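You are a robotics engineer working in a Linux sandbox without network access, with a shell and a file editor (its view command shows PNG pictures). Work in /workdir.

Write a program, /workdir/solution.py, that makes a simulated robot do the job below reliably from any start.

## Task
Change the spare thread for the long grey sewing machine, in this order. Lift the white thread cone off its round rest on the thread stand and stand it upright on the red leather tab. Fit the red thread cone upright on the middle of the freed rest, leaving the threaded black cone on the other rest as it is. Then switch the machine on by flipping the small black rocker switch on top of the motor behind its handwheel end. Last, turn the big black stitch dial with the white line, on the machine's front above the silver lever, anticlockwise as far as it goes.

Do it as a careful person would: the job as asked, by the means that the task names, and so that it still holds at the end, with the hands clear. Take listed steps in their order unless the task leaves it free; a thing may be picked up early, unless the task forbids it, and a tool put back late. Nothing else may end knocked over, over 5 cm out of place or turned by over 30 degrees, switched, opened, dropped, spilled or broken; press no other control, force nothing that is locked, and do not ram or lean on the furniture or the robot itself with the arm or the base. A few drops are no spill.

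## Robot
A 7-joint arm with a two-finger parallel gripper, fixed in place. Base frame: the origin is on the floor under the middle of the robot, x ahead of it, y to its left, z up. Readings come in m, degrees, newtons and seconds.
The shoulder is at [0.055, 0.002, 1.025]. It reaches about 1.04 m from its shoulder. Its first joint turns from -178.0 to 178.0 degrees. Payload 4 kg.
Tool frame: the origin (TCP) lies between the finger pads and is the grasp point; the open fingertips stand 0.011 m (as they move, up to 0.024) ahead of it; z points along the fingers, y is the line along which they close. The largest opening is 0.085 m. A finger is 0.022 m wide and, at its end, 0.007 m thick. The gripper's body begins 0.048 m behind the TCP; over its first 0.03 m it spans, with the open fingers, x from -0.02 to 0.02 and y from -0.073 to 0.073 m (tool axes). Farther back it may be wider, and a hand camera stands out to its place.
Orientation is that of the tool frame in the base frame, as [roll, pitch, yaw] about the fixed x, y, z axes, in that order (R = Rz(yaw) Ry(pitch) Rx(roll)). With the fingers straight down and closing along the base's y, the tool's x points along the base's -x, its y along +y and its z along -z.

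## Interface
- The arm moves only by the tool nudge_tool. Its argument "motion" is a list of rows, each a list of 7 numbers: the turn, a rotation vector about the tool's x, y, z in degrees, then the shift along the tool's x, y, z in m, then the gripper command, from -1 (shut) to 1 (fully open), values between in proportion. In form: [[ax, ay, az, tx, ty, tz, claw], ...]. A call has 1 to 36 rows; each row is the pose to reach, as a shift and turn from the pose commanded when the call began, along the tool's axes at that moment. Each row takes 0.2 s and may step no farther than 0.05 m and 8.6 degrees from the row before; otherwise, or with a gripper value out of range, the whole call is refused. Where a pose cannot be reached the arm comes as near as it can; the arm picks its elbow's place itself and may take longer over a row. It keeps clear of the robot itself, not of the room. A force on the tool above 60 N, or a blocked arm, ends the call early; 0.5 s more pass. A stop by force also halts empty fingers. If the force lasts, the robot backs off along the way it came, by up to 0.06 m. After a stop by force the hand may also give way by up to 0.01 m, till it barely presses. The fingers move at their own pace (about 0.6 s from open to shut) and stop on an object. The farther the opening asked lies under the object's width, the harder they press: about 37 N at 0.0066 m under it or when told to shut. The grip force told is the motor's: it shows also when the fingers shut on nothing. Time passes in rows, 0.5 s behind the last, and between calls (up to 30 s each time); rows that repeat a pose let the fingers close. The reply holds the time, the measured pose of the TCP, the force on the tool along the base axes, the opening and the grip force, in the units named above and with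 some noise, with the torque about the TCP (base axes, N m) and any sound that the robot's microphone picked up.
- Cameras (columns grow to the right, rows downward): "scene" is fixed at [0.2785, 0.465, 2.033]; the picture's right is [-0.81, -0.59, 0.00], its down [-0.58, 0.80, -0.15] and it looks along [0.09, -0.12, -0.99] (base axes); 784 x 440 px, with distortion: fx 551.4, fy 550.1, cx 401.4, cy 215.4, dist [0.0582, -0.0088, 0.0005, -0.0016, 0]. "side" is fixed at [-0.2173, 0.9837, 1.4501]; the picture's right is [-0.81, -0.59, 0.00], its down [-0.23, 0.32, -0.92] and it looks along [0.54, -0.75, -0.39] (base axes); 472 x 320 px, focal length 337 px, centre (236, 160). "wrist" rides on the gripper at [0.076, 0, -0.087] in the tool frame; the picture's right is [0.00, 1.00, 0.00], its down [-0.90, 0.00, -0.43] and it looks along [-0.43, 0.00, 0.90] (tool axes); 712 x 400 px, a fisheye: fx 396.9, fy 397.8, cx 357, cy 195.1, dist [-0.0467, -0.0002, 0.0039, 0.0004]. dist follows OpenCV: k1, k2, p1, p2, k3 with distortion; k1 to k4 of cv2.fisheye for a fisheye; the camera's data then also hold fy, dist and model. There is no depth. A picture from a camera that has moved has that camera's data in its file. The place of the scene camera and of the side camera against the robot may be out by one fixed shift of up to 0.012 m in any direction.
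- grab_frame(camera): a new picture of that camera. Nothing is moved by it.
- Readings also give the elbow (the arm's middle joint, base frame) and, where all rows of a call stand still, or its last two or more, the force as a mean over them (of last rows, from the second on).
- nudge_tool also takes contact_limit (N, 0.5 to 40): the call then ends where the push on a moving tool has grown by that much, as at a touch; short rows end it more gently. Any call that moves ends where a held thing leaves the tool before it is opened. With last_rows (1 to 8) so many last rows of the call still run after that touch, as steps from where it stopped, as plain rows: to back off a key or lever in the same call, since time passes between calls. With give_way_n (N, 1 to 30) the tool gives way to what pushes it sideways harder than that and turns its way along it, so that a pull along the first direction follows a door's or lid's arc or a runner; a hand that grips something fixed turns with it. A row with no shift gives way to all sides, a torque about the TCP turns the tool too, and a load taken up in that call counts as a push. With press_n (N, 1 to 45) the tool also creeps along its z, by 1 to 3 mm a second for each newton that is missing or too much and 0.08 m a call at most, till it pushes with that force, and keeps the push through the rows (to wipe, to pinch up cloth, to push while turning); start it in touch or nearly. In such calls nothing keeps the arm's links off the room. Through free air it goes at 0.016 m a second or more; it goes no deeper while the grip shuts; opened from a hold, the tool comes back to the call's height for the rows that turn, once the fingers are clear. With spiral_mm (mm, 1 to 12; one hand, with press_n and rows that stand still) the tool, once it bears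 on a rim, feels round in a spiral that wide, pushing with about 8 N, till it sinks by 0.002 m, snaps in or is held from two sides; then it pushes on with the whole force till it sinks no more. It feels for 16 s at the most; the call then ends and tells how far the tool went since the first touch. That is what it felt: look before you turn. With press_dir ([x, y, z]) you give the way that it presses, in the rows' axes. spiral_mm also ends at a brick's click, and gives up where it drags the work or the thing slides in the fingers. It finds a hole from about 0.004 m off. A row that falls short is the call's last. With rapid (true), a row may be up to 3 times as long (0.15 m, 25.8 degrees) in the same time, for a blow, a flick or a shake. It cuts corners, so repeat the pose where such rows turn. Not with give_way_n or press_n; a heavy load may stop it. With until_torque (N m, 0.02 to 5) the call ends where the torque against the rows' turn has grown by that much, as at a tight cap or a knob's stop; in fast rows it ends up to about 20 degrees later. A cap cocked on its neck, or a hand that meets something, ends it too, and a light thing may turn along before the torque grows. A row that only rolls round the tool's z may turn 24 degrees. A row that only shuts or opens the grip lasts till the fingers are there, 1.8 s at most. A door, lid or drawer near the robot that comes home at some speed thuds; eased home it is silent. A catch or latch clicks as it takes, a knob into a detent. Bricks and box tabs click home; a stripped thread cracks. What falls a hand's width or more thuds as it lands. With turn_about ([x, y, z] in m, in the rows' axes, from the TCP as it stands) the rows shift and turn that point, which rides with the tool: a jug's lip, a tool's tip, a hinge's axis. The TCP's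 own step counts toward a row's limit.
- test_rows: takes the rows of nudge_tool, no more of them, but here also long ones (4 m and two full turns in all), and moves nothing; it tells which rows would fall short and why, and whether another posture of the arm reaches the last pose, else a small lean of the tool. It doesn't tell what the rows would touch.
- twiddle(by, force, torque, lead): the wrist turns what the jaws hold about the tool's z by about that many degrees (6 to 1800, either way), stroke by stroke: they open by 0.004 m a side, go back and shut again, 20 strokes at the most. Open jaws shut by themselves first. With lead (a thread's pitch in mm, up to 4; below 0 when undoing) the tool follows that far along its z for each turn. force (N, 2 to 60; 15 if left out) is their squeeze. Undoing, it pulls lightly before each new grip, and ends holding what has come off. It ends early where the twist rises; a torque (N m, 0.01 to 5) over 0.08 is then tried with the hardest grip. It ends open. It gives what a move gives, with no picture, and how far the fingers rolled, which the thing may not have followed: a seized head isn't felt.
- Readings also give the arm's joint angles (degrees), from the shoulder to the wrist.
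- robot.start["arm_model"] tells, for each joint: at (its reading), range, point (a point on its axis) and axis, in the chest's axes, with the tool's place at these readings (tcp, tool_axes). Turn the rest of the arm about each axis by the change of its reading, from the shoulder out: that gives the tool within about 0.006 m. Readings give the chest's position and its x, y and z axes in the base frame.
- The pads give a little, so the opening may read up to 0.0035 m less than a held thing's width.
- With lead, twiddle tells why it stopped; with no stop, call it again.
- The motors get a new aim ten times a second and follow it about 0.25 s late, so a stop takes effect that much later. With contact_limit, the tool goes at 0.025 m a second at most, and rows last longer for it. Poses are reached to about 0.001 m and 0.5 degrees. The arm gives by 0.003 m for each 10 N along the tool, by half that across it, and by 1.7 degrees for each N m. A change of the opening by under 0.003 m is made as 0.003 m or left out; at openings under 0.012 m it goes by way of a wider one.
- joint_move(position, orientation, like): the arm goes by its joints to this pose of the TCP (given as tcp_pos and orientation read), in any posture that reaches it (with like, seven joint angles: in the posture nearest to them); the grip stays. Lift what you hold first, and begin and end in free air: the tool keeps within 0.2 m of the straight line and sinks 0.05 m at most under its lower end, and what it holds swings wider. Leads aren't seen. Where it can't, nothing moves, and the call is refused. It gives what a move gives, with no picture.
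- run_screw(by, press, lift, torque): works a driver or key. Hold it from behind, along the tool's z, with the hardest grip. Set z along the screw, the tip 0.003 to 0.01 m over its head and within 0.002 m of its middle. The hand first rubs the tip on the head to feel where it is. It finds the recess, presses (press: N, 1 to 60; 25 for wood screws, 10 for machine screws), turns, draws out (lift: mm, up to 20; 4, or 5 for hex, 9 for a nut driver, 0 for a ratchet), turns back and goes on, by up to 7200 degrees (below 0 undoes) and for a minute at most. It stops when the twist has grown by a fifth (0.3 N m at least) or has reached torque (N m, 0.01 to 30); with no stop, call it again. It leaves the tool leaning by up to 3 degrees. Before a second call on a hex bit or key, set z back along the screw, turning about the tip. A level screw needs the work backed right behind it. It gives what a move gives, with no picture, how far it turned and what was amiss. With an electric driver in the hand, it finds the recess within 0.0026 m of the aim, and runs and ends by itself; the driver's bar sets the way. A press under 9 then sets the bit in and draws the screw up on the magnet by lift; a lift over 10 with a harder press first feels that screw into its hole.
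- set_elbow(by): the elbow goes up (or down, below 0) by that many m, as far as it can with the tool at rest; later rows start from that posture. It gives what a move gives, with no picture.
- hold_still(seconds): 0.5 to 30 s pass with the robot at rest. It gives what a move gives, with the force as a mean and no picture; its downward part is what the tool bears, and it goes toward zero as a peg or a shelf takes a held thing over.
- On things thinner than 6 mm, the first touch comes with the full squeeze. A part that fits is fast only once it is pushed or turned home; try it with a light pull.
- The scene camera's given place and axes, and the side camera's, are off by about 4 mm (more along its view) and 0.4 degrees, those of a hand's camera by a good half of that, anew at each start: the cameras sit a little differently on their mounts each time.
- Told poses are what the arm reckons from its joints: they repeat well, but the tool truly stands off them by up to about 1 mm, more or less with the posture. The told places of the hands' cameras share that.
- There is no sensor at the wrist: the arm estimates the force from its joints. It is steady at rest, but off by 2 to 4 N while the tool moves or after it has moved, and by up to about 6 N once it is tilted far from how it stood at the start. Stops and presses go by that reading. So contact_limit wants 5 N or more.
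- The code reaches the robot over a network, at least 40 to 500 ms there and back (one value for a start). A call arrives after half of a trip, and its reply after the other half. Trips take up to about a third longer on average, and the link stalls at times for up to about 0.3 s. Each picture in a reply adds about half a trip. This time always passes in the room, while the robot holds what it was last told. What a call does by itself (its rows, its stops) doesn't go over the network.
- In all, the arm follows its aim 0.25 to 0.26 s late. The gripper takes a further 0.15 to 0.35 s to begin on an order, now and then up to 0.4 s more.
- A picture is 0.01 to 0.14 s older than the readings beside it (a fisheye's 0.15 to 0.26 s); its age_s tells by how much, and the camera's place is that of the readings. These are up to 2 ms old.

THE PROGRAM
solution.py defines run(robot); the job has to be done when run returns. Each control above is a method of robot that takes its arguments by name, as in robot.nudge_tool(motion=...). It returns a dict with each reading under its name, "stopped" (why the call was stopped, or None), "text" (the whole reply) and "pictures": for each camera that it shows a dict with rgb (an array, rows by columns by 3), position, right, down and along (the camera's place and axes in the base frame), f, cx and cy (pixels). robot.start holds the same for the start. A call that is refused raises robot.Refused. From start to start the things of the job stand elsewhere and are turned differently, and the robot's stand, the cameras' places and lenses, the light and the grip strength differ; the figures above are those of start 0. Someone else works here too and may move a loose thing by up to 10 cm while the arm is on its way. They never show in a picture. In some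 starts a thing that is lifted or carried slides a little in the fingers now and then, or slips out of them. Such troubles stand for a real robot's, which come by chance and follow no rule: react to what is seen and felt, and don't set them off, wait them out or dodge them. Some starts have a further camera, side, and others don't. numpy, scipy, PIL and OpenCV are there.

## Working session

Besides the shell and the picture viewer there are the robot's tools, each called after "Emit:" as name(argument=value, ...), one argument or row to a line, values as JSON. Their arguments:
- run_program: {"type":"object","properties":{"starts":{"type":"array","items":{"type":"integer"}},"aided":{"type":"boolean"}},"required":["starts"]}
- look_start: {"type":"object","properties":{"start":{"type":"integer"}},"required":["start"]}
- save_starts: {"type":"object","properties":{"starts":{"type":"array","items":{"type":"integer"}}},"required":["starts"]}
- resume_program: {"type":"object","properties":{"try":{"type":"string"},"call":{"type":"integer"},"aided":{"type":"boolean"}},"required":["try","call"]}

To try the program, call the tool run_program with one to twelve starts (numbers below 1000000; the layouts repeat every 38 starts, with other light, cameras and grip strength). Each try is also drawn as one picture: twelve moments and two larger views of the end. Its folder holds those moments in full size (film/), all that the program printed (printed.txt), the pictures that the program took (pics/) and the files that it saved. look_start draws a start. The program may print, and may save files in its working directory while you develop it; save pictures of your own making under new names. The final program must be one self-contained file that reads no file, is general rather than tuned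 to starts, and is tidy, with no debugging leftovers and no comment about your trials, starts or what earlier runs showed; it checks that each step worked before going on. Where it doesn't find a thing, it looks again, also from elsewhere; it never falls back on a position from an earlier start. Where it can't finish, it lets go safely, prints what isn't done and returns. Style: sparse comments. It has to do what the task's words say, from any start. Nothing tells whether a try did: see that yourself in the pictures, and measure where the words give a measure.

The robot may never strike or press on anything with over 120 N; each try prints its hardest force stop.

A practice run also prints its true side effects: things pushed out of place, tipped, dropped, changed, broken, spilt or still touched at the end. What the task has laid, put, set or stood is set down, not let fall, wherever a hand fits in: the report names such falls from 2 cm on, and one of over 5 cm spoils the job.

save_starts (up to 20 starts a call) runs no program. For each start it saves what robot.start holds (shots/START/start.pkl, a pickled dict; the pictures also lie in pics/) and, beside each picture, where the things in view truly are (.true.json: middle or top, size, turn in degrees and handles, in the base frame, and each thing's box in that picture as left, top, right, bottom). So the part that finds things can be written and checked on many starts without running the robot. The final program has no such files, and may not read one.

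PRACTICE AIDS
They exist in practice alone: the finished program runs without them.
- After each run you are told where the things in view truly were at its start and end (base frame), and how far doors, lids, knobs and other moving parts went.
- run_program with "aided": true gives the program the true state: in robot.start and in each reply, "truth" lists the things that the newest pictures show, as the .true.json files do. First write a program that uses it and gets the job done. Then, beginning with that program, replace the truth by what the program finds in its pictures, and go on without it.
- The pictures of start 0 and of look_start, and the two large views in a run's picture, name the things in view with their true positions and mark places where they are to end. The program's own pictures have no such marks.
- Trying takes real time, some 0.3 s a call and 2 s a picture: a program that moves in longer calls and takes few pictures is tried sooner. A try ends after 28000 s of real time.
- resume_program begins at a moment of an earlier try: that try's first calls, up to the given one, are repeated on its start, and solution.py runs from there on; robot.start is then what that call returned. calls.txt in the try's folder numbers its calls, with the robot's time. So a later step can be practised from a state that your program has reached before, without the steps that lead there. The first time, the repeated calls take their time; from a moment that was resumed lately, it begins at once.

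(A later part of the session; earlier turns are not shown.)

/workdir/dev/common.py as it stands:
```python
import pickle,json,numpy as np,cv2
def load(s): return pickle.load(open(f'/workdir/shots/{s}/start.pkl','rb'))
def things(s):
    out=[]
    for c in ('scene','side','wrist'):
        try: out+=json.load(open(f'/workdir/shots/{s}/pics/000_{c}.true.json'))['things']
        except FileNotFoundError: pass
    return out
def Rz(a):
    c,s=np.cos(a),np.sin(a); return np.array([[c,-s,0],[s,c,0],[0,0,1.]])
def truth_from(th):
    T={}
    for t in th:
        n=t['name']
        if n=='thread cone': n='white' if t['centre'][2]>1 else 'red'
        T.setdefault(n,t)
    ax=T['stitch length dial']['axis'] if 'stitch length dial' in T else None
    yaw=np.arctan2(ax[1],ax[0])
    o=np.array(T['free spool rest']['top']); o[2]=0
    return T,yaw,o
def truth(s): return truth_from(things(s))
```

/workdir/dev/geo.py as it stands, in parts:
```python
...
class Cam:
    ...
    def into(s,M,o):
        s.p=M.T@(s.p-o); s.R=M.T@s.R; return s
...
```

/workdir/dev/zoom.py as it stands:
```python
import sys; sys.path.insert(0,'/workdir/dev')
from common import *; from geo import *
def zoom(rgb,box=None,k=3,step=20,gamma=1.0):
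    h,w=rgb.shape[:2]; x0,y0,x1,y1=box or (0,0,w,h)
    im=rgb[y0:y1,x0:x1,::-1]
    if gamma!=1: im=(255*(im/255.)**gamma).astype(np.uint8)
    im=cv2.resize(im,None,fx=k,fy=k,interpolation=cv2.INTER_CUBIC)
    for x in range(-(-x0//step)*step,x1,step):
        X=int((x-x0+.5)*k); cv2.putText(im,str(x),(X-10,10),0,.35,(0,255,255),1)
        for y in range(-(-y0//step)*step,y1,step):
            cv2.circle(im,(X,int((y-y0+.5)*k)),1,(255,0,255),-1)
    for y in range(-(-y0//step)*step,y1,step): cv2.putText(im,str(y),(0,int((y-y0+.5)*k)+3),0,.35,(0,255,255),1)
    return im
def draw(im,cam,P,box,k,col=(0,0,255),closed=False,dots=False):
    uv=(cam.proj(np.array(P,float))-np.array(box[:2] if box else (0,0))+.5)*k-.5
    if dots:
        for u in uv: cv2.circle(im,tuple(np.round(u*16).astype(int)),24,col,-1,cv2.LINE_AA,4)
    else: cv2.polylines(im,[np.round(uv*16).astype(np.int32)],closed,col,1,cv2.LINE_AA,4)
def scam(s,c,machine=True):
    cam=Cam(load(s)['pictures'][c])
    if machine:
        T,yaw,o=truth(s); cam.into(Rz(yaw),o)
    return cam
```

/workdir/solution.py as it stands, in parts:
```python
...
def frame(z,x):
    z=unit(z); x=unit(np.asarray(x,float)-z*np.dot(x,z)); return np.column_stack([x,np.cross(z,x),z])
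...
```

View /workdir/v/a.png

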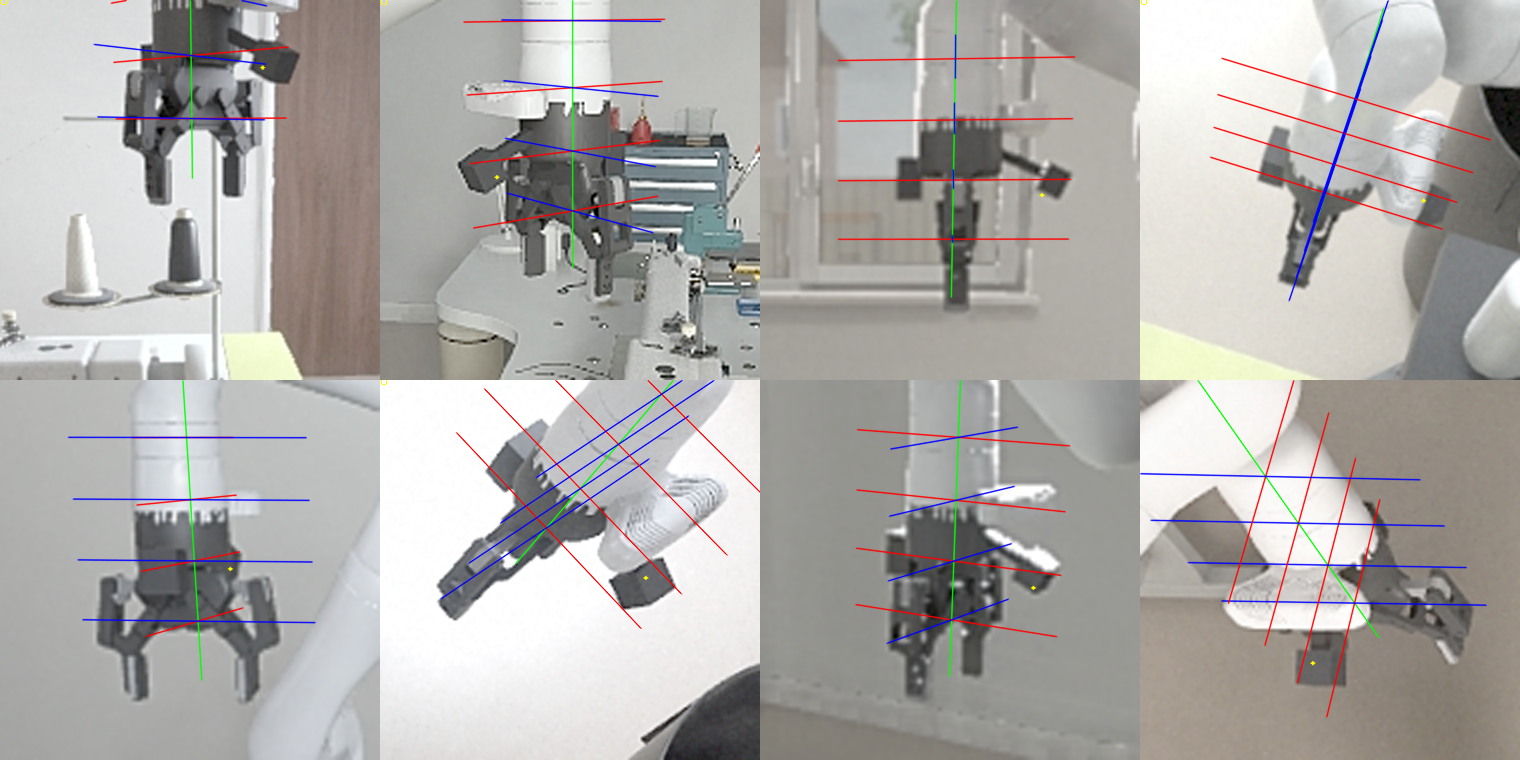

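```bash
mkdir -p /workdir/src; cd /workdir; cat > src/a_geom.py <<'E'
"""Swap the spare thread cone, switch the sewing machine on and turn its stitch dial to the stop.

Places are given in the bench frame: the origin is on the floor under the spare cone's rest,
x runs from the machine's front to its back, y from the handwheel to the needle, z up.
"""
import cv2
import numpy as np
from scipy import ndimage, optimize
from scipy.sparse.csgraph import dijkstra
from scipy.spatial.distance import cdist
from scipy.spatial.transform import Rotation

X, Y, Z = np.eye(3)


class Failed(Exception):
    """A step could not be done."""


def vec(*v):
    return np.array(v, float)


def unit(v):
    return v / np.linalg.norm(v, axis=-1, keepdims=True)


def turn(axis, degrees):
    return Rotation.from_rotvec(np.multiply.outer(np.radians(degrees), axis)).as_matrix()


def level(degrees):
    a = np.radians(degrees)
    return np.stack([np.cos(a), np.sin(a), np.zeros_like(a)], -1)


def angle(a, b):
    return np.degrees(np.arccos(np.clip(np.sum(unit(a) * unit(b), -1), -1, 1)))


def pose(p, R=np.eye(3)):
    T = np.eye(4)
    T[:3, :3], T[:3, 3] = R, p
    return T


def shifted(T, d):
    return pose(T[:3, 3] + d, T[:3, :3])


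def apply(T, P):
    return np.asarray(P) @ T[:3, :3].T + T[:3, 3]


def inverse(T):
    return pose(-T[:3, :3].T @ T[:3, 3], T[:3, :3].T)


def aim(heading, pitch, roll=0):
    """Tool axes pointing along a heading and pitched down; the hand camera is on top at roll 0."""
    return turn(Z, heading) @ turn(Y, 90 + pitch) @ turn(Z, 180 + roll)


def between(A, B, step, degrees):
    """Evenly spaced poses from A (left out) to B."""
    d = B[:3, 3] - A[:3, 3]
    w = Rotation.from_matrix(A[:3, :3].T @ B[:3, :3]).as_rotvec()
    n = int(max(1, np.ceil(np.linalg.norm(d) / step), np.ceil(np.degrees(np.linalg.norm(w)) / degrees)))
    return [pose(A[:3, 3] + d * k / n, A[:3, :3] @ Rotation.from_rotvec(w * k / n).as_matrix())
            for k in range(1, n + 1)]

E
cat > src/b_kin.py <<'E'

class Kinematics:
    """Batched kinematics of the arm, in radians."""

    def __init__(self, model, chest):
        self.limits = np.radians(model["range"])
        T, points, axes = pose(np.array(chest)), [], []
        for point, axis, at in zip(model["point"], model["axis"], model["at"]):
            point, axis = np.array(point), unit(np.array(axis))
            points.append(apply(T, point))
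            axes.append(T[:3, :3] @ axis)
            back = turn(axis, -at)
            T = T @ pose(point - back @ point, back)
        self.points, self.axes = np.array(points), np.array(axes)
        tool_axes = Rotation.from_matrix(np.array(model["tool_axes"]).T).as_matrix()
        self.tool = T @ pose(model["tcp"], tool_axes)
        self.shoulder = vec(*self.points[0, :2], self.points[1, 2])
        self.upper, self.fore, self.hand = np.diff([*self.points[[1, 3, 5], 2], self.tool[2, 3]])

    def links(self, q):
        """How each link has moved from the upright posture; the last entry is the tool's pose."""
        out = np.zeros((len(q), 8, 4, 4))
        out[..., 3, 3] = 1
        for i, (point, axis) in enumerate(zip(self.points, self.axes)):
            K = np.cross(np.eye(3), axis)
            R = np.eye(3) + np.sin(q[:, i, None, None]) * K + (1 - np.cos(q[:, i, None, None])) * (K @ K)
            out[:, i, :3, :3], out[:, i, :3, 3] = R, point - R @ point
            if i:
                out[:, i] = out[:, i - 1] @ out[:, i]
        out[:, 7] = out[:, 6] @ self.tool
        return out

    def follow(self, q, goals, rounds=3):
        """The nearest postures that reach the goals, and whether they do."""
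        for k in range(rounds + 1):
            L = self.links(q)
            tool = L[:, 7]
            twist = 0.5 * np.cross(tool[:, :3, :3], goals[:, :3, :3], axis=1).sum(2)
            error = np.hstack([goals[:, :3, 3] - tool[:, :3, 3], 0.3 * twist])
            if k == rounds:
                return q, np.linalg.norm(error, axis=1) < 0.001
            axes = np.einsum("nkij,kj->nki", L[:, :7, :3, :3], self.axes)
            points = np.einsum("nkij,kj->nki", L[:, :7, :3, :3], self.points) + L[:, :7, :3, 3]
            J = np.concatenate([np.cross(axes, tool[:, None, :3, 3] - points), 0.3 * axes], 2)
            gain = np.linalg.solve(J.transpose(0, 2, 1) @ J + 1e-4 * np.eye(6), error[..., None])
            q = q + np.clip((J @ gain)[..., 0], -0.3, 0.3)

    def postures(self, goals, swivels=np.arange(-100, 101, 20)):
        """Postures for each goal, over elbow places and both shoulder and wrist sides."""
        index, swivel, s2, s6 = (a.ravel() for a in np.meshgrid(
            np.arange(len(goals)), np.radians(swivels), [1, -1], [1, -1]))
        G = goals[index]
        wrist = G[:, :3, 3] - self.hand * G[:, :3, 2] - self.shoulder
        d = np.linalg.norm(wrist, axis=1, keepdims=True)
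        n = wrist / d
        side = unit(np.cross(Z, n) + 1e-9)
        out = np.cross(n, side) * np.cos(swivel)[:, None] + side * np.sin(swivel)[:, None]
        c = np.clip((self.upper ** 2 + d ** 2 - self.fore ** 2) / (2 * self.upper * d), -1, 1)
        upper = n * c + out * np.sqrt(1 - c ** 2)
        hinge = np.cross(out, n)
        fore = unit(wrist - self.upper * upper)
        A, B = (np.stack([np.cross(hinge, v), hinge, v], 2) for v in (upper, fore))

        def ball(R, s):
            return (np.arctan2(s * R[:, 1, 2], s * R[:, 0, 2]), s * np.arccos(np.clip(R[:, 2, 2], -1, 1)),
                    np.arctan2(s * R[:, 2, 1], -s * R[:, 2, 0]))

        q = np.column_stack([*ball(A, s2), np.radians(angle(upper, fore)),
                             *ball(B.transpose(0, 2, 1) @ G[:, :3, :3] @ self.tool[:3, :3].T, s6)])
        q *= np.sign(self.axes.sum(1))
        keep = self.slack(q) > 0
        q, reached = self.follow(q[keep], G[keep], 4)
        return index[keep][reached], q[reached]

    def slack(self, q):
        """Degrees left to the nearest joint limit or to the stretched elbow."""
        room = np.minimum(q - self.limits[:, 0], self.limits[:, 1] - q).min(1)
        return np.degrees(np.minimum(room, q[:, 3] - 0.2))

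E
cat > src/c_room.py <<'E'

TABLE, REST_TOP = 0.82, 1.053
CONE_HEIGHT = 0.135
# Boxes as (low corner, high corner), posts as (x, y, radius, low z, high z), rods as (end, end, radius).
BENCH_BOXES = [
    ((-0.567, -0.412, 0.0), (0.5, 1.6, TABLE)),
    ((-0.31, -0.2, TABLE), (-0.18, 0.9, 1.048)),
    ((-0.2, -0.09, TABLE), (-0.105, 0.14, 1.02)),
    ((-0.27, 0.04, 1.04), (-0.18, 0.9, 1.09)),
    ((-0.36, -0.13, TABLE), (-0.3, 0.04, 0.89)),
    ((-0.33, -0.02, 0.89), (-0.3, 0.04, 0.955)),
    ((-0.53, -0.05, TABLE), (0.0, 0.45, 0.85)),
]
BENCH_POSTS = [
    (0.0, 0.0, 0.078, 1.03, REST_TOP),
    (0.066, -0.176, 0.078, 1.03, REST_TOP),
    (0.066, -0.176, 0.036, REST_TOP, 1.19),
    (0.035, -0.064, 0.13, TABLE, 0.87),
    (0.152, -0.24, 0.02, TABLE, 1.37),
]
BENCH_RODS = [
    ((0.155, -0.235, 1.345), (0.085, 0.032, 1.34), 0.012),
    ((0.066, -0.176, 1.17), (0.085, 0.032, 1.335), 0.004),
    ((0.085, 0.032, 1.335), (-0.22, 0.75, 1.05), 0.004),
    ((0.152, -0.24, 1.03), (0.0, 0.0, 1.03), 0.012),
]
STAND_BOXES = [((-0.13, 0.06, 1.45), (0.07, 0.28, 1.65)), ((-0.11, -0.14, 0.0), (0.16, 0.22, 0.745))]
STAND_POSTS = [(-0.05, 0.17, 0.035, 0.7, 1.5)]
# Spheres along the upright arm: link, sideways offset, height over the shoulder, radius.
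ARM_BALLS = np.array([
    (0, 0, -0.23, 0.05), (0, 0, -0.16, 0.05), (0, 0, -0.09, 0.05), (0, 0, 0, 0.075),
    (1, -0.025, 0.08, 0.05), (1, -0.012, 0.14, 0.05), (1, -0.012, 0.2, 0.05),
    (2, -0.012, 0.26, 0.05), (2, -0.02, 0.31, 0.05), (2, -0.03, 0.36, 0.05), (2, -0.035, 0.42, 0.052),
    (3, 0.025, 0.42, 0.052), (3, 0.02, 0.48, 0.048), (3, 0.005, 0.54, 0.046), (3, 0, 0.6, 0.044),
    (4, -0.005, 0.66, 0.044), (4, -0.028, 0.735, 0.044),
    (5, 0.028, 0.735, 0.044), (5, 0.012, 0.79, 0.042), (5, 0, 0.835, 0.042)])
CONE_BALLS = np.array([(0, 0, 0.035, 0.031), (0, 0, 0.065, 0.029), (0, 0, 0.095, 0.026), (0, 0, 0.12, 0.019)]
                      + [(*(0.025 * level(a))[:2], 0.008, 0.008) for a in range(0, 360, 30)])


def fingertip(gap):
    """How far the fingertips stand ahead of the TCP at an opening."""
    return 0.024 - 0.013 * (gap / 0.085) ** 2.5


def hand_balls(gap):
    tip, y = fingertip(gap), gap / 2
    balls = [(0, 0, -0.075, 0.028), (0, 0, -0.115, 0.042), (0, 0, -0.165, 0.042), (-0.04, 0, -0.1, 0.024),
             (0.082, 0, -0.1, 0.026), (0.052, 0, -0.112, 0.018), (0.055, 0, -0.148, 0.024)]
    for s in (1, -1):
        balls += [(0.055, 0.03 * s, -0.148, 0.024), (0, s * (0.022 + 0.35 * gap), -0.068, 0.024),
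                  (0, s * (y + 0.013), tip - 0.052, 0.02), (0, s * (y + 0.006), tip - 0.028, 0.013)]
        balls += [(x, s * (y + 0.0035), tip - 0.006, 0.006) for x in (-0.006, 0.006)]
    return np.array(balls)


def distance(P, boxes=(), posts=(), rods=()):
    """Signed distance from points to the nearest of the shapes."""
    x, y, z = np.moveaxis(P, -1, 0)
    best = np.full(x.shape, np.inf)

    def outside(*d):
        return np.sqrt(sum(np.maximum(v, 0) ** 2 for v in d)) + np.minimum(np.maximum.reduce(d), 0)

    for low, high in boxes:
        best = np.minimum(best, outside(*(np.maximum(a - v, v - b) for v, a, b in zip((x, y, z), low, high))))
    for cx, cy, r, low, high in posts:
        best = np.minimum(best, outside(np.hypot(x - cx, y - cy) - r, np.maximum(low - z, z - high)))
    for a, b, r in rods:
        d, along = P - a, np.subtract(b, a)
        t = np.clip(d @ along / (along @ along), 0, 1)
        best = np.minimum(best, np.linalg.norm(d - t[..., None] * along, axis=-1) - r)
    return best


class Room:
    """Clearance of the arm from the bench, the loose cones and the robot itself."""

    def __init__(self, kin):
        self.kin, self.bench, self.cones = kin, None, {}
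        self.link = ARM_BALLS[:, 0].astype(int)
        self.centres = kin.shoulder + ARM_BALLS[:, 1:2] * Y + ARM_BALLS[:, 2:3] * Z
        self.rng = np.random.default_rng(0)

    def free(self, P, skip=None):
        """Distance of bench-frame points from the bench and the cones."""
        rods = [(foot + 0.025 * axis, foot + 0.11 * axis, 0.035)
                for name, (foot, axis) in self.cones.items() if name != skip]
        return distance(P, BENCH_BOXES, BENCH_POSTS, BENCH_RODS + rods)

    def clearance(self, q, gap, held=None, skip=None):
        """Least gap for each posture. The links get a wider berth than the hand."""
        L = self.kin.links(q)
        hand = hand_balls(gap)
        if held is not None:
            hand = np.vstack([hand, np.column_stack([apply(held, CONE_BALLS[:, :3]), CONE_BALLS[:, 3]])])
        arm = np.einsum("nkij,kj->nki", L[:, self.link, :3, :3], self.centres) + L[:, self.link, :3, 3]
        P = np.concatenate([arm, hand[:, :3] @ L[:, 7, :3, :3].transpose(0, 2, 1) + L[:, 7, None, :3, 3]], 1)
        r = np.concatenate([ARM_BALLS[:, 3] + 0.008, hand[:, 3]])
        gaps = [(distance(P[:, 4:], STAND_BOXES, STAND_POSTS) - r[4:] - 0.01).min(1)]
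        for near, far in ((slice(0, 7), slice(15, None)), (slice(7, 12), slice(19, None))):
            d = np.linalg.norm(P[:, near, None] - P[:, None, far], axis=-1)
            gaps.append((d - r[near, None] - r[far]).min((1, 2)))
        if self.bench is not None:
            gaps.append((self.free(apply(inverse(self.bench), P[:, 4:]), skip) - r[4:]).min(1))
        return np.min(gaps, 0)

    def route(self, start, goals, costs, gap, held=None, margin=0.025):
        """Shortest clear joint path to one of the goals, on a lazily checked roadmap."""
        kin, weight = self.kin, vec(1.5, 1.5, 1, 1, 0.6, 0.6, 0.4)

        def lean(q):
            return np.zeros(len(q)) if held is None else angle((kin.links(q)[:, 7] @ held)[:, :3, 2], Z)

        ends = np.vstack([start, goals])
        ends_need = np.minimum(margin, self.clearance(ends, gap, held) - 0.002)
        most_lean = max(25, lean(ends).max() + 10)
        for count in (150, 400, 1000):
            n = count * (3 if held is None else 25)
            t = np.clip(self.rng.uniform(-0.2, 1.2, (n, 1)), 0, 1)
            q = start + t * (goals[self.rng.integers(len(goals), size=n)] - start)
            q += self.rng.normal(size=(n, 7)) * self.rng.uniform(0.05, 0.5 + count / 1000, (n, 1))
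            q = q[(kin.slack(q) > 3) & (lean(q) < most_lean - 8)][:3 * count]
            nodes = np.vstack([ends, q[self.clearance(q, gap, held) > margin + 0.01][:count]])
            need = np.concatenate([ends_need, np.full(len(nodes) - len(ends), margin)])
            length = cdist(nodes * weight, nodes * weight)
            length += 0.3 + 0.05 * length ** 2
            known = set()
            for _ in range(count):
                far, before = dijkstra(length, indices=0, return_predecessors=True)
                total = far[1:len(ends)] + costs
                if not np.isfinite(total.min()):
                    break
                path = [1 + int(total.argmin())]
                while path[0]:
                    path.insert(0, before[path[0]])
                for a, b in zip(path, path[1:]):
                    if (a, b) in known:
                        continue
                    t = np.linspace(0, 1, 3 + int(np.abs(nodes[b] - nodes[a]) @ weight / 0.05))
                    q = nodes[a] + t[:, None] * (nodes[b] - nodes[a])
                    wanted = np.minimum(np.minimum(need[a] + 0.0007 * np.arange(len(t)), margin),
                                        need[b] + 0.0007 * np.arange(len(t))[::-1])
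                    if (lean(q) > most_lean).any() or (self.clearance(q, gap, held) < wanted).any():
                        length[a, b] = length[b, a] = 0
                        break
                    known.add((a, b))
                else:
                    return nodes[path], path[-1] - 1
        return None, None

E
cat > src/d_arm.py <<'E'

OPEN = 0.085
CAMERA_IN_TOOL = pose((0.076, 0, -0.087), turn(Y, -25.57) @ turn(Z, 90))


class Arm:
    """Moves the robot; poses are in the bench frame."""

    def __init__(self, robot):
        self.robot = robot
        self.kin = Kinematics(robot.start["arm_model"], robot.start["chest position"])
        self.room = Room(self.kin)
        self.claw, self.held = 1.0, None
        self.read(robot.start)
        self.aimed = self.measured

    def read(self, reply):
        self.reply = reply
        self.measured = pose(reply["tcp_pos"], Rotation.from_euler("xyz", reply["orientation"], True).as_matrix())
        self.q = np.radians(reply["joint angles"])
        self.gap = reply["finger_gap"]
        return reply

    @property
    def bench(self):
        return np.eye(4) if self.room.bench is None else self.room.bench

    @property
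    def tool(self):
        return inverse(self.bench) @ self.measured

    @property
    def force(self):
        return self.bench[:3, :3].T @ self.reply["wrist_force"]

    def rows(self, poses, claws=None, **options):
        """One row for each pose; tells why the arm stopped early, if it did."""
        claws = [self.claw] * len(poses) if claws is None else claws
        for k in range(0, len(poses), 36):
            motion = []
            for T, claw in zip(poses[k:k + 36], claws[k:k + 36]):
                D = inverse(self.aimed) @ self.bench @ T
                spin = Rotation.from_matrix(D[:3, :3]).as_rotvec(degrees=True)
                motion.append([float(v) for v in (*spin, *D[:3, 3], claw)])
            reply = self.read(self.robot.nudge_tool(motion=motion, **options))
            self.claw = claw
            stopped = reply["stopped"] or ("out of reach" if "out of reach" in reply["text"] else None)
            self.aimed = self.measured if stopped or "give_way_n" in options else self.bench @ T
            if stopped:
                return stopped
        return None

    def line(self, *goals, step=0.02, **options):
        poses = [inverse(self.bench) @ self.aimed]
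        for goal in goals:
            poses += between(poses[-1], goal, step, 5)
        return self.rows(poses[1:], **options)

    def fingers(self, gap):
        here = inverse(self.bench) @ self.aimed
        self.rows([here] * 3, [float(np.clip(2 * gap / OPEN - 1, -1, 1))] * 3)

    def rate(self, ways, gap, held=None, skip=None, least=0.004):
        """Postures from which a way (a list of poses) can be followed: way numbers, postures, costs."""
        ways = self.bench @ np.array(ways)
        index, first = self.kin.postures(ways[:, 0])
        q, clear, slack = first, np.full(len(first), 1.0), np.full(len(first), 90.0)
        for k in range(ways.shape[1]):
            if not len(q):
                break
            q, reached = self.kin.follow(q, ways[index, k], 4)
            slack = np.minimum(slack, self.kin.slack(q))
            keep = reached & (slack > 4)
            index, first, q, clear, slack = (a[keep] for a in (index, first, q, clear, slack))
            clear = np.minimum(clear, self.room.clearance(q, gap, held, skip))
            keep = clear > least
            index, first, q, clear, slack = (a[keep] for a in (index, first, q, clear, slack))
        return index, first, 6 * np.exp(-clear / 0.015) + 5 * np.exp(-slack / 8)

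    def reach(self, ways, costs=None, rated=None):
        """Go to the first pose of the best way and tell which way that is."""
        index, q, cost = rated or self.rate(ways, self.gap, self.held)
        if costs is not None:
            cost = cost + np.asarray(costs)[index]
        for _ in range(4):
            order = np.argsort(cost + 0.4 * np.abs(q - self.q).sum(1))[:25]
            if not len(order):
                break
            path, k = self.room.route(self.q, q[order], cost[order], self.gap, self.held)
            if path is not None and self.travel(path):
                return index[order[k]]
            keep = np.ones(len(q), bool)
            keep[order if path is None else order[k]] = False
            index, q, cost = index[keep], q[keep], cost[keep]
        raise Failed("no clear way for the arm")

    def travel(self, path):
        for a, b in zip(path, path[1:]):
            pieces = int(np.ceil(np.abs(b - a).max() / np.radians(50)))
            for t in np.linspace(0, 1, pieces + 1)[1:]:
                q = a + t * (b - a)
                T = self.kin.links(q[None])[0, 7]
                try:
                    self.read(self.robot.joint_move(
                        position=T[:3, 3].tolist(), like=np.degrees(q).tolist(),
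                        orientation=Rotation.from_matrix(T[:3, :3]).as_euler("xyz", True).tolist()))
                except self.robot.Refused as e:
                    print("DBG refused", e)
                    return False
                print("DBG jm", self.reply["time"], np.degrees(q).round(), np.degrees(self.q - q).round(1), self.reply["stopped"])
                self.aimed = self.measured
                if self.reply["stopped"]:
                    return False
        return True

E
cat > dev/x1.py <<'E'

import pickle
np.set_printoptions(precision=4,suppress=True,linewidth=160)
def tru(o):
    T={}
    for t in o['truth']:
        n=t['name']
        if n=='thread cone': n='white' if t['centre'][2]>1 else 'red'
        T.setdefault(n,t)
    ax=T['stitch length dial']['axis']; o=np.array(T['free spool rest']['top']); o[2]=0
    return T,pose(o,turn(Z,np.degrees(np.arctan2(ax[1],ax[0]))))
def snap(a,name,cam='wrist'):
    o=a.robot.grab_frame(camera=cam)
    pickle.dump(dict(pic=o['pictures'][cam],tool=a.tool,bench=a.bench,q=a.q,gap=a.gap,truth=o.get('truth')),open(f'{name}.pkl','wb'))
def view(a,name,target,dist,heading,pitch,rolls=(0,180,90,-90)):
    ways=[];cost=[]
    for dh in (0,-15,15,-30,30):
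      for dp in (0,-10,10):
        for i,r in enumerate(rolls):
            C=aim(heading+dh,pitch+dp,r)@turn(Z,90)
            ways.append([pose(np.array(target)-dist*C[:,2],C)@inverse(CAMERA_IN_TOOL)]); cost.append(abs(dh)/8+abs(dp)/8+i*.5)
    try:
        k=a.reach(ways,cost)
    except Failed as e:
        print(name,e); return
    a.robot.hold_still(seconds=.5)
    snap(a,name); print(name,'way',k,a.tool[:3,3],np.degrees(a.q))
def setup(robot):
    a=Arm(robot); T,B=tru(robot.start); a.room.bench=B
    a.room.cones={n:(apply(inverse(B),T[n]['centre'])-Z*.0675,Z) for n in('red','white')}
    return a,T,B
E
cat > dev/x2.py <<'E'
def run(robot):
    a,T,B=setup(robot)
    D=(-.316,.009,.925)
    view(a,'d0',D,.22,0,30); print(a.reply['text'])
    view(a,'d1',D,.2,0,60)
    view(a,'d2',D,.2,60,35)
    view(a,'d3',D,.22,0,88)
    H=(-.252,-.178,.95)
    view(a,'h0',H,.3,0,35)
    view(a,'h1',H,.3,90,35)
    view(a,'h2',H,.3,45,88)
    S=(-.171,-.059,1.015)
    view(a,'s0',S,.18,90,45)
    view(a,'s1',S,.17,90,85)
    view(a,'s2',S,.18,0,65)
    view(a,'r0',(0,0,1.12),.3,45,30)
    view(a,'r1',(0,0,1.12),.25,10,55)
    view(a,'r2',(0.05,-.1,1.25),.45,30,5)
    R=a.room.cones['red'][0]+Z*.07
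    view(a,'c0',R,.22,60,30)
    view(a,'c1',R,.22,0,65)
    a.fingers(0); snap(a,'closed'); a.fingers(.045); snap(a,'half')
E
cat src/[a-d]*.py dev/x1.py dev/x2.py > solution.py
cat > dev/t2.py <<'E'
import sys,time; sys.path.insert(0,'dev'); sys.path.insert(0,'.')
import common, solution as S
from solution import *
class Fake:
    class Refused(Exception): pass
    def __init__(s,n):
        s.start=common.load(n); s.start['truth']=common.things(n); s.kin=Kinematics(s.start['arm_model'],s.start['chest position'])
    def joint_move(s,position,orientation,like):
        return dict(s.start,tcp_pos=position,orientation=orientation,**{'joint angles':like})
    def hold_still(s,seconds): pass
    def grab_frame(s,camera): return s.start
    def nudge_tool(s,**k): return s.start
S.snap=lambda *a:None
t=time.time(); S.run(Fake(int(sys.argv[1]))); print(time.time()-t)
E
python3 dev/t2.py 21 | grep -v DBG | tail -32
```

```text
Traceback (most recent call last):
  File "/workdir/dev/t2.py", line 14, in <module>
    t=time.time(); S.run(Fake(int(sys.argv[1]))); print(time.time()-t)
                   ~~~~~^^^^^^^^^^^^^^^^^^^^^^^^
  File "/workdir/solution.py", line 451, in run
    view(a,'d0',D,.22,0,30); print(a.reply['text'])
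    ~~~~^^^^^^^^^^^^^^^^^^^
  File "/workdir/solution.py", line 439, in view
    k=a.reach(ways,cost)
  File "/workdir/solution.py", line 383, in reach
    index, q, cost = rated or self.rate(ways, self.gap, self.held)
                              ~~~~~~~~~^^^^^^^^^^^^^^^^^^^^^^^^^^^
  File "/workdir/solution.py", line 376, in rate
    clear = np.minimum(clear, self.room.clearance(q, gap, held, skip))
                              ~~~~~~~~~~~~~~~~~~~^^^^^^^^^^^^^^^^^^^^
  File "/workdir/solution.py", line 247, in clearance
    arm = np.einsum("nkij,kj->nki", L[:, self.link, :3, :3], self.centres) + L[:, self.link, :3, 3]
          ~~~~~~~~~~~~~~~~~~~~~~~~~~~~~~~~~~~~~~~~~~~~~~~~~~~~~~~~~~~~~~~~~^~~~~~~~~~~~~~~~~~~~~~~~
ValueError: operands could not be broadcast together with shapes (1266,20,3) (20,1266,3) 
```

```bash
cd /workdir; python3 - <<'E'
s=open('src/c_room.py').read()
s=s.replace('''        arm = np.einsum("nkij,kj->nki", L[:, self.link, :3, :3], self.centres) + L[:, self.link, :3, 3]
''','''        carriers = L[:, self.link]
        arm = np.einsum("nkij,kj->nki", carriers[..., :3, :3], self.centres) + carriers[..., :3, 3]
''')
open('src/c_room.py','w').write(s)
E
cat src/[a-d]*.py dev/x1.py dev/x2.py > solution.py; python3 dev/t2.py 21 | grep -v DBG | grep -E "way|^[0-9]"
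```

```text
d0 way 1 [-0.3946  0.009   1.0062] [ 63.0592  45.3156 -56.9723  76.4416  67.2016  95.6293  58.6666]
d1 way 0 [-0.3872  0.009   0.9863] [  83.3763   44.547   -28.4344   83.5396   70.3585   91.1362 -131.2603]
d2 way 2 [-0.3792 -0.0384  0.9759] [ 56.6523  44.2153 -63.7841 120.6367  99.5443  92.0974 147.4377]
d3 way 0 [-0.3508  0.009   1.0326] [  66.341    35.6513  -31.7394   70.8906   45.8421   82.8071 -101.458 ]
h0 way 1 [-0.3888 -0.178   1.0836] [ 26.1714  29.125  -91.1623 100.1172  54.2757  97.6824  57.7269]
h1 way 0 [-0.252  -0.3504  1.0328] [-49.4151  37.9949 -33.6491 126.8234 -57.9816  71.8053 152.5047]
h2 way 0 [-0.2786 -0.2046  1.1375] [ -32.0726   24.5967 -112.0283   99.8161   40.1275   68.2336  -40.3348]
s0 way 1 [-0.171  -0.0857  1.0855] [  11.3814   38.1796  -60.9024   65.8514   24.1696   75.2409 -153.432 ]
s1 way 0 [-0.171  -0.095   1.0708] [ -2.1411  36.7703 -66.4522  80.3178  17.6531  57.4379  32.2388]
s2 way 1 [-0.1719 -0.059   1.0904] [ 43.2389  45.5567 -24.1313  32.2905  17.0313 104.4381 123.6277]
r0 way 1 [-0.1046 -0.1046  1.2412] [  5.6453  37.3257 -88.4353  57.6227  57.4674  83.5233 154.0206]
r1 way 0 [-0.1034 -0.0182  1.2158] [ 35.3919  37.1618 -63.5258  71.0862  93.1163  84.24   -86.4921]
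r2 way 9 [-0.2264 -0.2596  1.3676] [ -36.8112   27.2578 -137.5495   77.0021   63.7207   92.6068  131.1895]
c0 way 0 [-0.0958 -0.48    0.917 ] [-80.6045  93.2047 -73.345  116.2042  -9.2921  24.1394 113.3203]
c1 way 3 [-0.0869 -0.416   0.988 ] [ -54.967    62.4633 -104.6875  112.0956   67.7539   57.7883   32.1082]
2.0948433876037598
```

Emit:
run_program(
  starts=[21],
  aided=true,
)

```text
start 21: the program ran to its end; ended at 186 s after 92 calls; force stops 0; side effects: none; picture: runs/004_start21/film.png
truly, at the start (base frame, m): thread cone middle [0.614, 0.516, 1.12], turned 90.0 degrees; leather tab middle [0.329, 0.299, 0.821], turned -99.0 degrees; thread cone middle [0.573, 0.131, 0.887], turned -50.0 degrees; free spool rest top [0.614, 0.516, 1.053], turned 90.0 degrees; machine power switch middle [0.442, 0.457, 1.015], turned to -12.0 degrees (shut -12.0, open 12.0); stitch length dial middle [0.298, 0.525, 0.925], turned to 60.0 degrees (shut 0.0, open 120.0); handwheel middle [0.362, 0.338, 0.984], turned to 0.0 degrees (shut 0.0, open 360.0); threaded cone middle [0.68, 0.34, 1.121], turned 90.0 degrees
truly, at the end (base frame, m): thread cone middle [0.614, 0.516, 1.12], turned 90.0 degrees; leather tab middle [0.329, 0.299, 0.821], turned -99.0 degrees; thread cone middle [0.573, 0.131, 0.887], turned -50.0 degrees; free spool rest top [0.614, 0.516, 1.053], turned 90.0 degrees; machine power switch middle [0.442, 0.457, 1.015], turned to -12.0 degrees (shut -12.0, open 12.0); stitch length dial middle [0.298, 0.525, 0.925], turned to 60.0 degrees (shut 0.0, open 120.0); handwheel middle [0.362, 0.338, 0.984], turned to 0.0 degrees (shut 0.0, open 360.0); threaded cone middle [0.68, 0.34, 1.121], turned 90.0 degrees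; large webbing roll middle [0.645, 0.423, 0.831], turned -140.0 degrees; slate webbing roll middle [0.652, 0.445, 0.854], turned 90.0 degrees; oil reservoir lid middle [0.283, 0.415, 0.886], turned to -0.0 degrees (shut 0.0, open 110.0)
truly, parts that move: machine power switch turns from -12 (shut) to 12 (open) degrees: -12 at the start, -12 to -12 on the way, -12 at the end; stitch length dial turns from 0 (shut) to 120 (open) degrees: 60 at the start, 60 to 60 on the way, 60 at the end; handwheel turns from 0 (shut) to 360 (open) degrees: 0 at the start, 0 to 0 on the way, 0 at the end; winder tension knob turns from 0 (shut) to 180 (open) degrees: 90 at the start, 90 to 90 on the way, 90 at the end; bobbin winder latch turns from 0 (shut) to 46 (open) degrees: 0 at the start, 0 to 0 on the way, 0 at the end; oil reservoir lid turns from 0 (shut) to 110 (open) degrees: -0 at the start, -0 to -0 on the way, -0 at the end; reverse lever turns from 0 (shut) to 22 (open) degrees: -0 at the start, -0 to -0 on the way, -0 at the end
4.  17.] [ 0.2  0.8 -1.  -0.3  1.2  0.9 -0.9] None
s1 way 0 [-0.1709 -0.095   1.0707] [ -5.2  48.2 -86.5  79.9  39.8  64.9  16.5]
DBG jm 123.2 [ 12.  38. -69.  59.  29.  67.  66.] [ 0.4 -0.7  1.7  0.1 -1.7 -0.6  0.7] None
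DBG jm 125.4 [ 27.  42. -47.  46.  23.  86.  95.] [ 0.1 -0.1  0.2  0.3 -0.1 -0.2 -0.1] None
DBG jm 127.6 [ 43.  46. -24.  32.  17. 104. 124.] [-0.1 -0.1 -0.3  0.1  0.1 -0.2 -0.2] None
s2 way 1 [-0.1717 -0.0586  1.0907] [ 43.1  45.5 -24.4  32.4  17.1 104.2 123.4]
DBG jm 131.0 [ 24.  41. -56.  45.  37.  94. 139.] [ 0.5 -0.5  2.   0.1 -1.5 -0.5  0.5] None
DBG jm 133.2 [  6.  37. -88.  58.  57.  84. 154.] [ 0.3 -1.1  2.5 -0.3 -2.3 -0.9  0.9] None
r0 way 1 [-0.1046 -0.1046  1.2414] [  5.9  36.2 -85.9  57.3  55.2  82.6 154.9]
DBG jm 137.6 [ 12.  36. -81.  60.  63.  83. 107.] [ 0.7 -1.7  4.1 -0.3 -3.5 -1.8  1.2] None
DBG jm 140.8 [ 18.  37. -77.  63.  70.  83.  58.] [ 0.3  0.2 -0.2 -0.1  0.5  0.4 -0.1] None
DBG jm 143.9 [ 24.  37. -72.  66.  78.  84.  10.] [ 0.9 -2.   4.6  0.3 -3.2 -2.7  0.4] None
DBG jm 147.1 [ 29.  37. -68.  68.  86.  84. -38.] [ 0.5 -0.9  2.  -0.  -1.5 -1.1  0. ] None
DBG jm 150.3 [ 35.  37. -64.  71.  93.  84. -86.] [ 1.3 -1.8  4.4  0.1 -2.9 -2.5  0.1] None
r1 way 0 [-0.1037 -0.0186  1.2164] [ 36.7  35.4 -59.1  71.2  90.2  81.7 -86.4]
DBG jm 154.6 [ 22.  34. -75.  72.  85.  84. -43.] [ 1.3 -2.2  4.9 -0.1 -3.3 -2.8  0.2] None
DBG jm 157.6 [  7.  32. -90.  74.  80.  86.   1.] [-0.4 -2.6  4.1  0.4 -3.6 -3.7  0.7] None
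DBG jm 160.5 [  -7.   31. -106.   75.   74.   88.   44.] [-0.9 -1.3  1.7  0.1 -1.9 -1.7  0.4] None
DBG jm 163.4 [ -22.   29. -122.   76.   69.   90.   88.] [ 0.5  0.4 -0.3 -0.   0.4  0.6 -0.3] None
DBG jm 166.4 [ -37.   27. -138.   77.   64.   93.  131.] [ 0.4  0.   0.1 -0.1  0.1  0.3 -0.1] None
r2 way 9 [-0.2263 -0.2598  1.3673] [ -36.4   27.3 -137.4   76.9   63.8   92.9  131.1]
DBG jm 170.3 [ -59.   60. -105.   97.   27.   59.  122.] [-0.1  0.1 -0.2  0.2  0.2 -0.2 -0.4] None
DBG jm 172.8 [-81.  93. -73. 116.  -9.  24. 113.] [-0.3  0.7 -0.9  0.3  2.7 -0.5 -2.6] None
c0 way 0 [-0.096  -0.4801  0.9172] [-80.9  93.9 -74.2 116.5  -6.6  23.6 110.7]
DBG jm 176.6 [-68.  80. -91. 115.  26.  44.  80.] [-0.2 -0.2  0.1  0.2 -0.  -0.3  0.1] None
DBG jm 178.9 [ -55.   67. -107.  114.   58.   64.   49.] [-0.5 -1.6  1.3 -0.  -1.5 -1.7  1.3] None
DBG jm 180.5 [ -55.   62. -105.  112.   68.   58.   32.] [-0.5 -1.9  1.7 -0.1 -1.7 -2.1  1.3] None
c1 way 3 [-0.0867 -0.4161  0.9882] [ -55.5   60.6 -103.   112.    66.1   55.7   33.4]
```

```bash
cd /workdir; head -48 runs/004_start21/printed.txt | cut -c1-150; cat >> dev/zoom.py <<'E'
def wcam(path):
    d=pickle.load(open(path,'rb')); B=d['bench']; return Cam(d['pic']).into(B[:3,:3],B[:3,3])
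E
python3 - <<'E'
import sys; sys.path.insert(0,'/workdir/dev')
from zoom import *
def m(names,out):
    ims=[]
    for n in names:
        im=zoom(wcam(f'runs/004_start21/{n}.pkl').rgb,None,1,50); cv2.putText(im,n,(30,40),0,.8,(0,255,255),2); ims.append(im)
    cv2.imwrite(out,np.vstack([np.hstack(ims[i:i+2]) for i in range(0,len(ims),2)]))
m(['d0','d1','d2','d3','h0','h1'],'v/a.png'); m(['h2','s0','s1','s2','r0','r1'],'v/b.png'); m(['r2','c0','c1','closed'],'v/c.png')
E
```

```text
DBG jm 3.2 [ 40.  30. -56.  39.  47. 100. 110.] [ 0.9 -0.5  2.8 -0.4 -1.8 -0.3  0.5] None
DBG jm 5.5 [ 52.  38. -57.  58.  57.  98.  84.] [ 0.   0.2 -0.1 -0.2  0.   0.1  0. ] None
DBG jm 7.5 [ 63.  45. -57.  76.  67.  96.  59.] [ 1.3 -1.3  3.7 -0.2 -2.4 -1.8  1. ] None
d0 way 1 [-0.3947  0.0089  1.0062] [ 64.4  44.  -53.3  76.2  64.8  93.8  59.7]
time: 7.5
tcp_pos: [0.2193, 0.5249, 1.0062]
orientation: [-179.8, 34.3, 179.9]
wrist_force: [0.3, -1.4, 2.2]
wrist_torque: [0.19, 0.45, 0.15]
finger_gap: 0.0853
grasp_force: 0.1
joint angles: [64.4, 44.0, -53.3, 76.2, 64.8, 93.8, 59.7]
elbow: [0.1921, 0.2569, 1.3311]
chest position: [-0.0002, 0.0001, 1.0248]
chest axes: [[1.0, 0.0, 0.0], [0.0, 1.0, 0.0], [0.0, 0.0, 1.0]]
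DBG jm 11.9 [ 69.  44. -47.  78.  66.  93.  12.] [ 1.5 -1.2  3.6  0.3 -1.9 -2.   0.8] None
DBG jm 15.1 [ 74.  44. -41.  80.  68.  92. -36.] [-0.3  0.  -0.4 -0.1  0.1  0.1 -0.1] None
DBG jm 18.2 [ 79.  44. -35.  82.  69.  92. -84.] [-0.3  0.1 -0.7 -0.   0.3  0.2 -0.3] None
DBG jm 21.4 [  83.   45.  -28.   84.   70.   91. -131.] [ 0.6 -0.2  1.1  0.2 -0.5 -0.7  0.1] None
d1 way 0 [-0.3871  0.0092  0.9859] [  84.    44.3  -27.3   83.7   69.9   90.4 -131.2]
DBG jm 25.3 [ 82.  46. -31.  86.  73.  93. -95.] [ 0.6 -0.5  1.3  0.2 -0.6 -1.   0.1] None
DBG jm 27.9 [ 80.  47. -35.  89.  77.  95. -59.] [ 1.5 -0.8  2.9 -0.  -1.5 -1.9  0.6] None
DBG jm 30.4 [ 79.  48. -38.  92.  80.  97. -23.] [ 1.3 -0.8  2.5 -0.2 -1.3 -1.6  0.7] None
DBG jm 33.3 [ 73.  47. -45.  99.  85.  96.  19.] [ 0.5 -0.4  0.9 -0.  -0.4 -0.7  0.2] None
DBG jm 36.2 [ 68.  46. -51. 106.  90.  94.  62.] [ 1.6 -1.4  3.  -0.1 -1.3 -2.4  0.2] None
DBG jm 39.3 [ 62.  45. -57. 113.  95.  93. 105.] [ 1.2 -1.5  2.3  0.2 -0.8 -2.2 -0.4] None
DBG jm 42.2 [ 57.  44. -64. 121. 100.  92. 147.] [ 1.  -2.   2.8  0.1 -0.8 -3.1 -0.3] None
d2 way 2 [-0.3793 -0.0382  0.9761] [ 57.7  42.2 -61.  120.7  98.7  89.  147.1]
DBG jm 45.6 [ 64.  42. -59. 113.  78.  86. 121.] [ 0.8 -1.   1.5  0.2 -0.5 -1.3  0.3] None
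DBG jm 47.7 [ 71.  42. -57. 105.  58.  83.  94.] [ 0.1 -0.2  0.3  0.  -0.3 -0.3  0.1] None
DBG jm 50.9 [ 70.  40. -50.  97.  55.  83.  45.] [ 0.9 -0.5  1.5 -0.1 -0.6 -0.6  0.7] None
DBG jm 54.2 [ 69.  39. -44.  88.  52.  83.  -4.] [ 0.7 -0.5  1.3  0.2 -0.7 -0.8  0.7] None
DBG jm 57.4 [ 67.  37. -38.  80.  49.  83. -53.] [ 0.3 -0.1  0.5 -0.1 -0.4 -0.1  0.3] None
DBG jm 60.7 [  66.   36.  -32.   71.   46.   83. -101.] [ 1.8 -0.7  3.3  0.1 -1.6 -0.9  1.1] None
d3 way 0 [-0.3507  0.0088  1.0331] [  68.1   35.   -28.4   71.    44.2   81.9 -100.4]
DBG jm 64.6 [ 63.  38. -40.  76.  40.  89. -65.] [ 1.  -0.8  2.2  0.3 -1.2 -1.   0.9] None
DBG jm 67.1 [ 57.  42. -52.  81.  36.  96. -30.] [ 1.2 -1.2  3.   0.2 -1.5 -1.3  1.7] None
DBG jm 70.1 [ 42.  35. -72.  91.  45.  97.  14.] [ 0.5 -0.9  1.7 -0.1 -0.9 -0.8  1. ] None
DBG jm 73.1 [ 26.  29. -91. 100.  54.  98.  58.] [ 0.  -1.8  2.2  0.1 -1.2 -1.9  1.5] None
h0 way 1 [-0.3886 -0.1781  1.0833] [ 26.2  27.3 -89.  100.2  53.1  95.8  59.2]
DBG jm 77.0 [  1.  31. -71. 109.  16.  88.  90.] [ 0.3 -0.2  0.4  0.  -0.2 -0.1  0.1] None
DBG jm 79.6 [-24.  34. -52. 118. -21.  80. 121.] [-0.3  0.6 -0.8 -0.1  0.5 -0.1 -0.8] None
DBG jm 82.2 [-49.  38. -34. 127. -58.  72. 153.] [-0.3  0.1 -0.4 -0.   0.2 -0.1 -0.3] None
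h1 way 0 [-0.2524 -0.3504  1.0327] [-49.7  38.1 -34.  126.8 -57.8  71.7 152.2]
DBG jm 86.8 [-45.  35. -54. 120. -33.  71. 104.] [-0.2 -0.  -0.3  0.1  0.  -0.2  0.1] None
DBG jm 89.9 [-41.  31. -73. 113.  -9.  70.  56.] [ 0.8 -0.6  1.2 -0.2 -0.6  0.4  0.9] None
DBG jm 93.0 [-36.  28. -93. 107.  16.  69.   8.] [-0.2 -1.2  0.9  0.  -1.2 -0.4  1.2] None
DBG jm 96.2 [ -32.   25. -112.  100.   40.   68.  -40.] [-1.2 -0.9  0.2 -0.1 -1.5 -0.8  1.5] None
```

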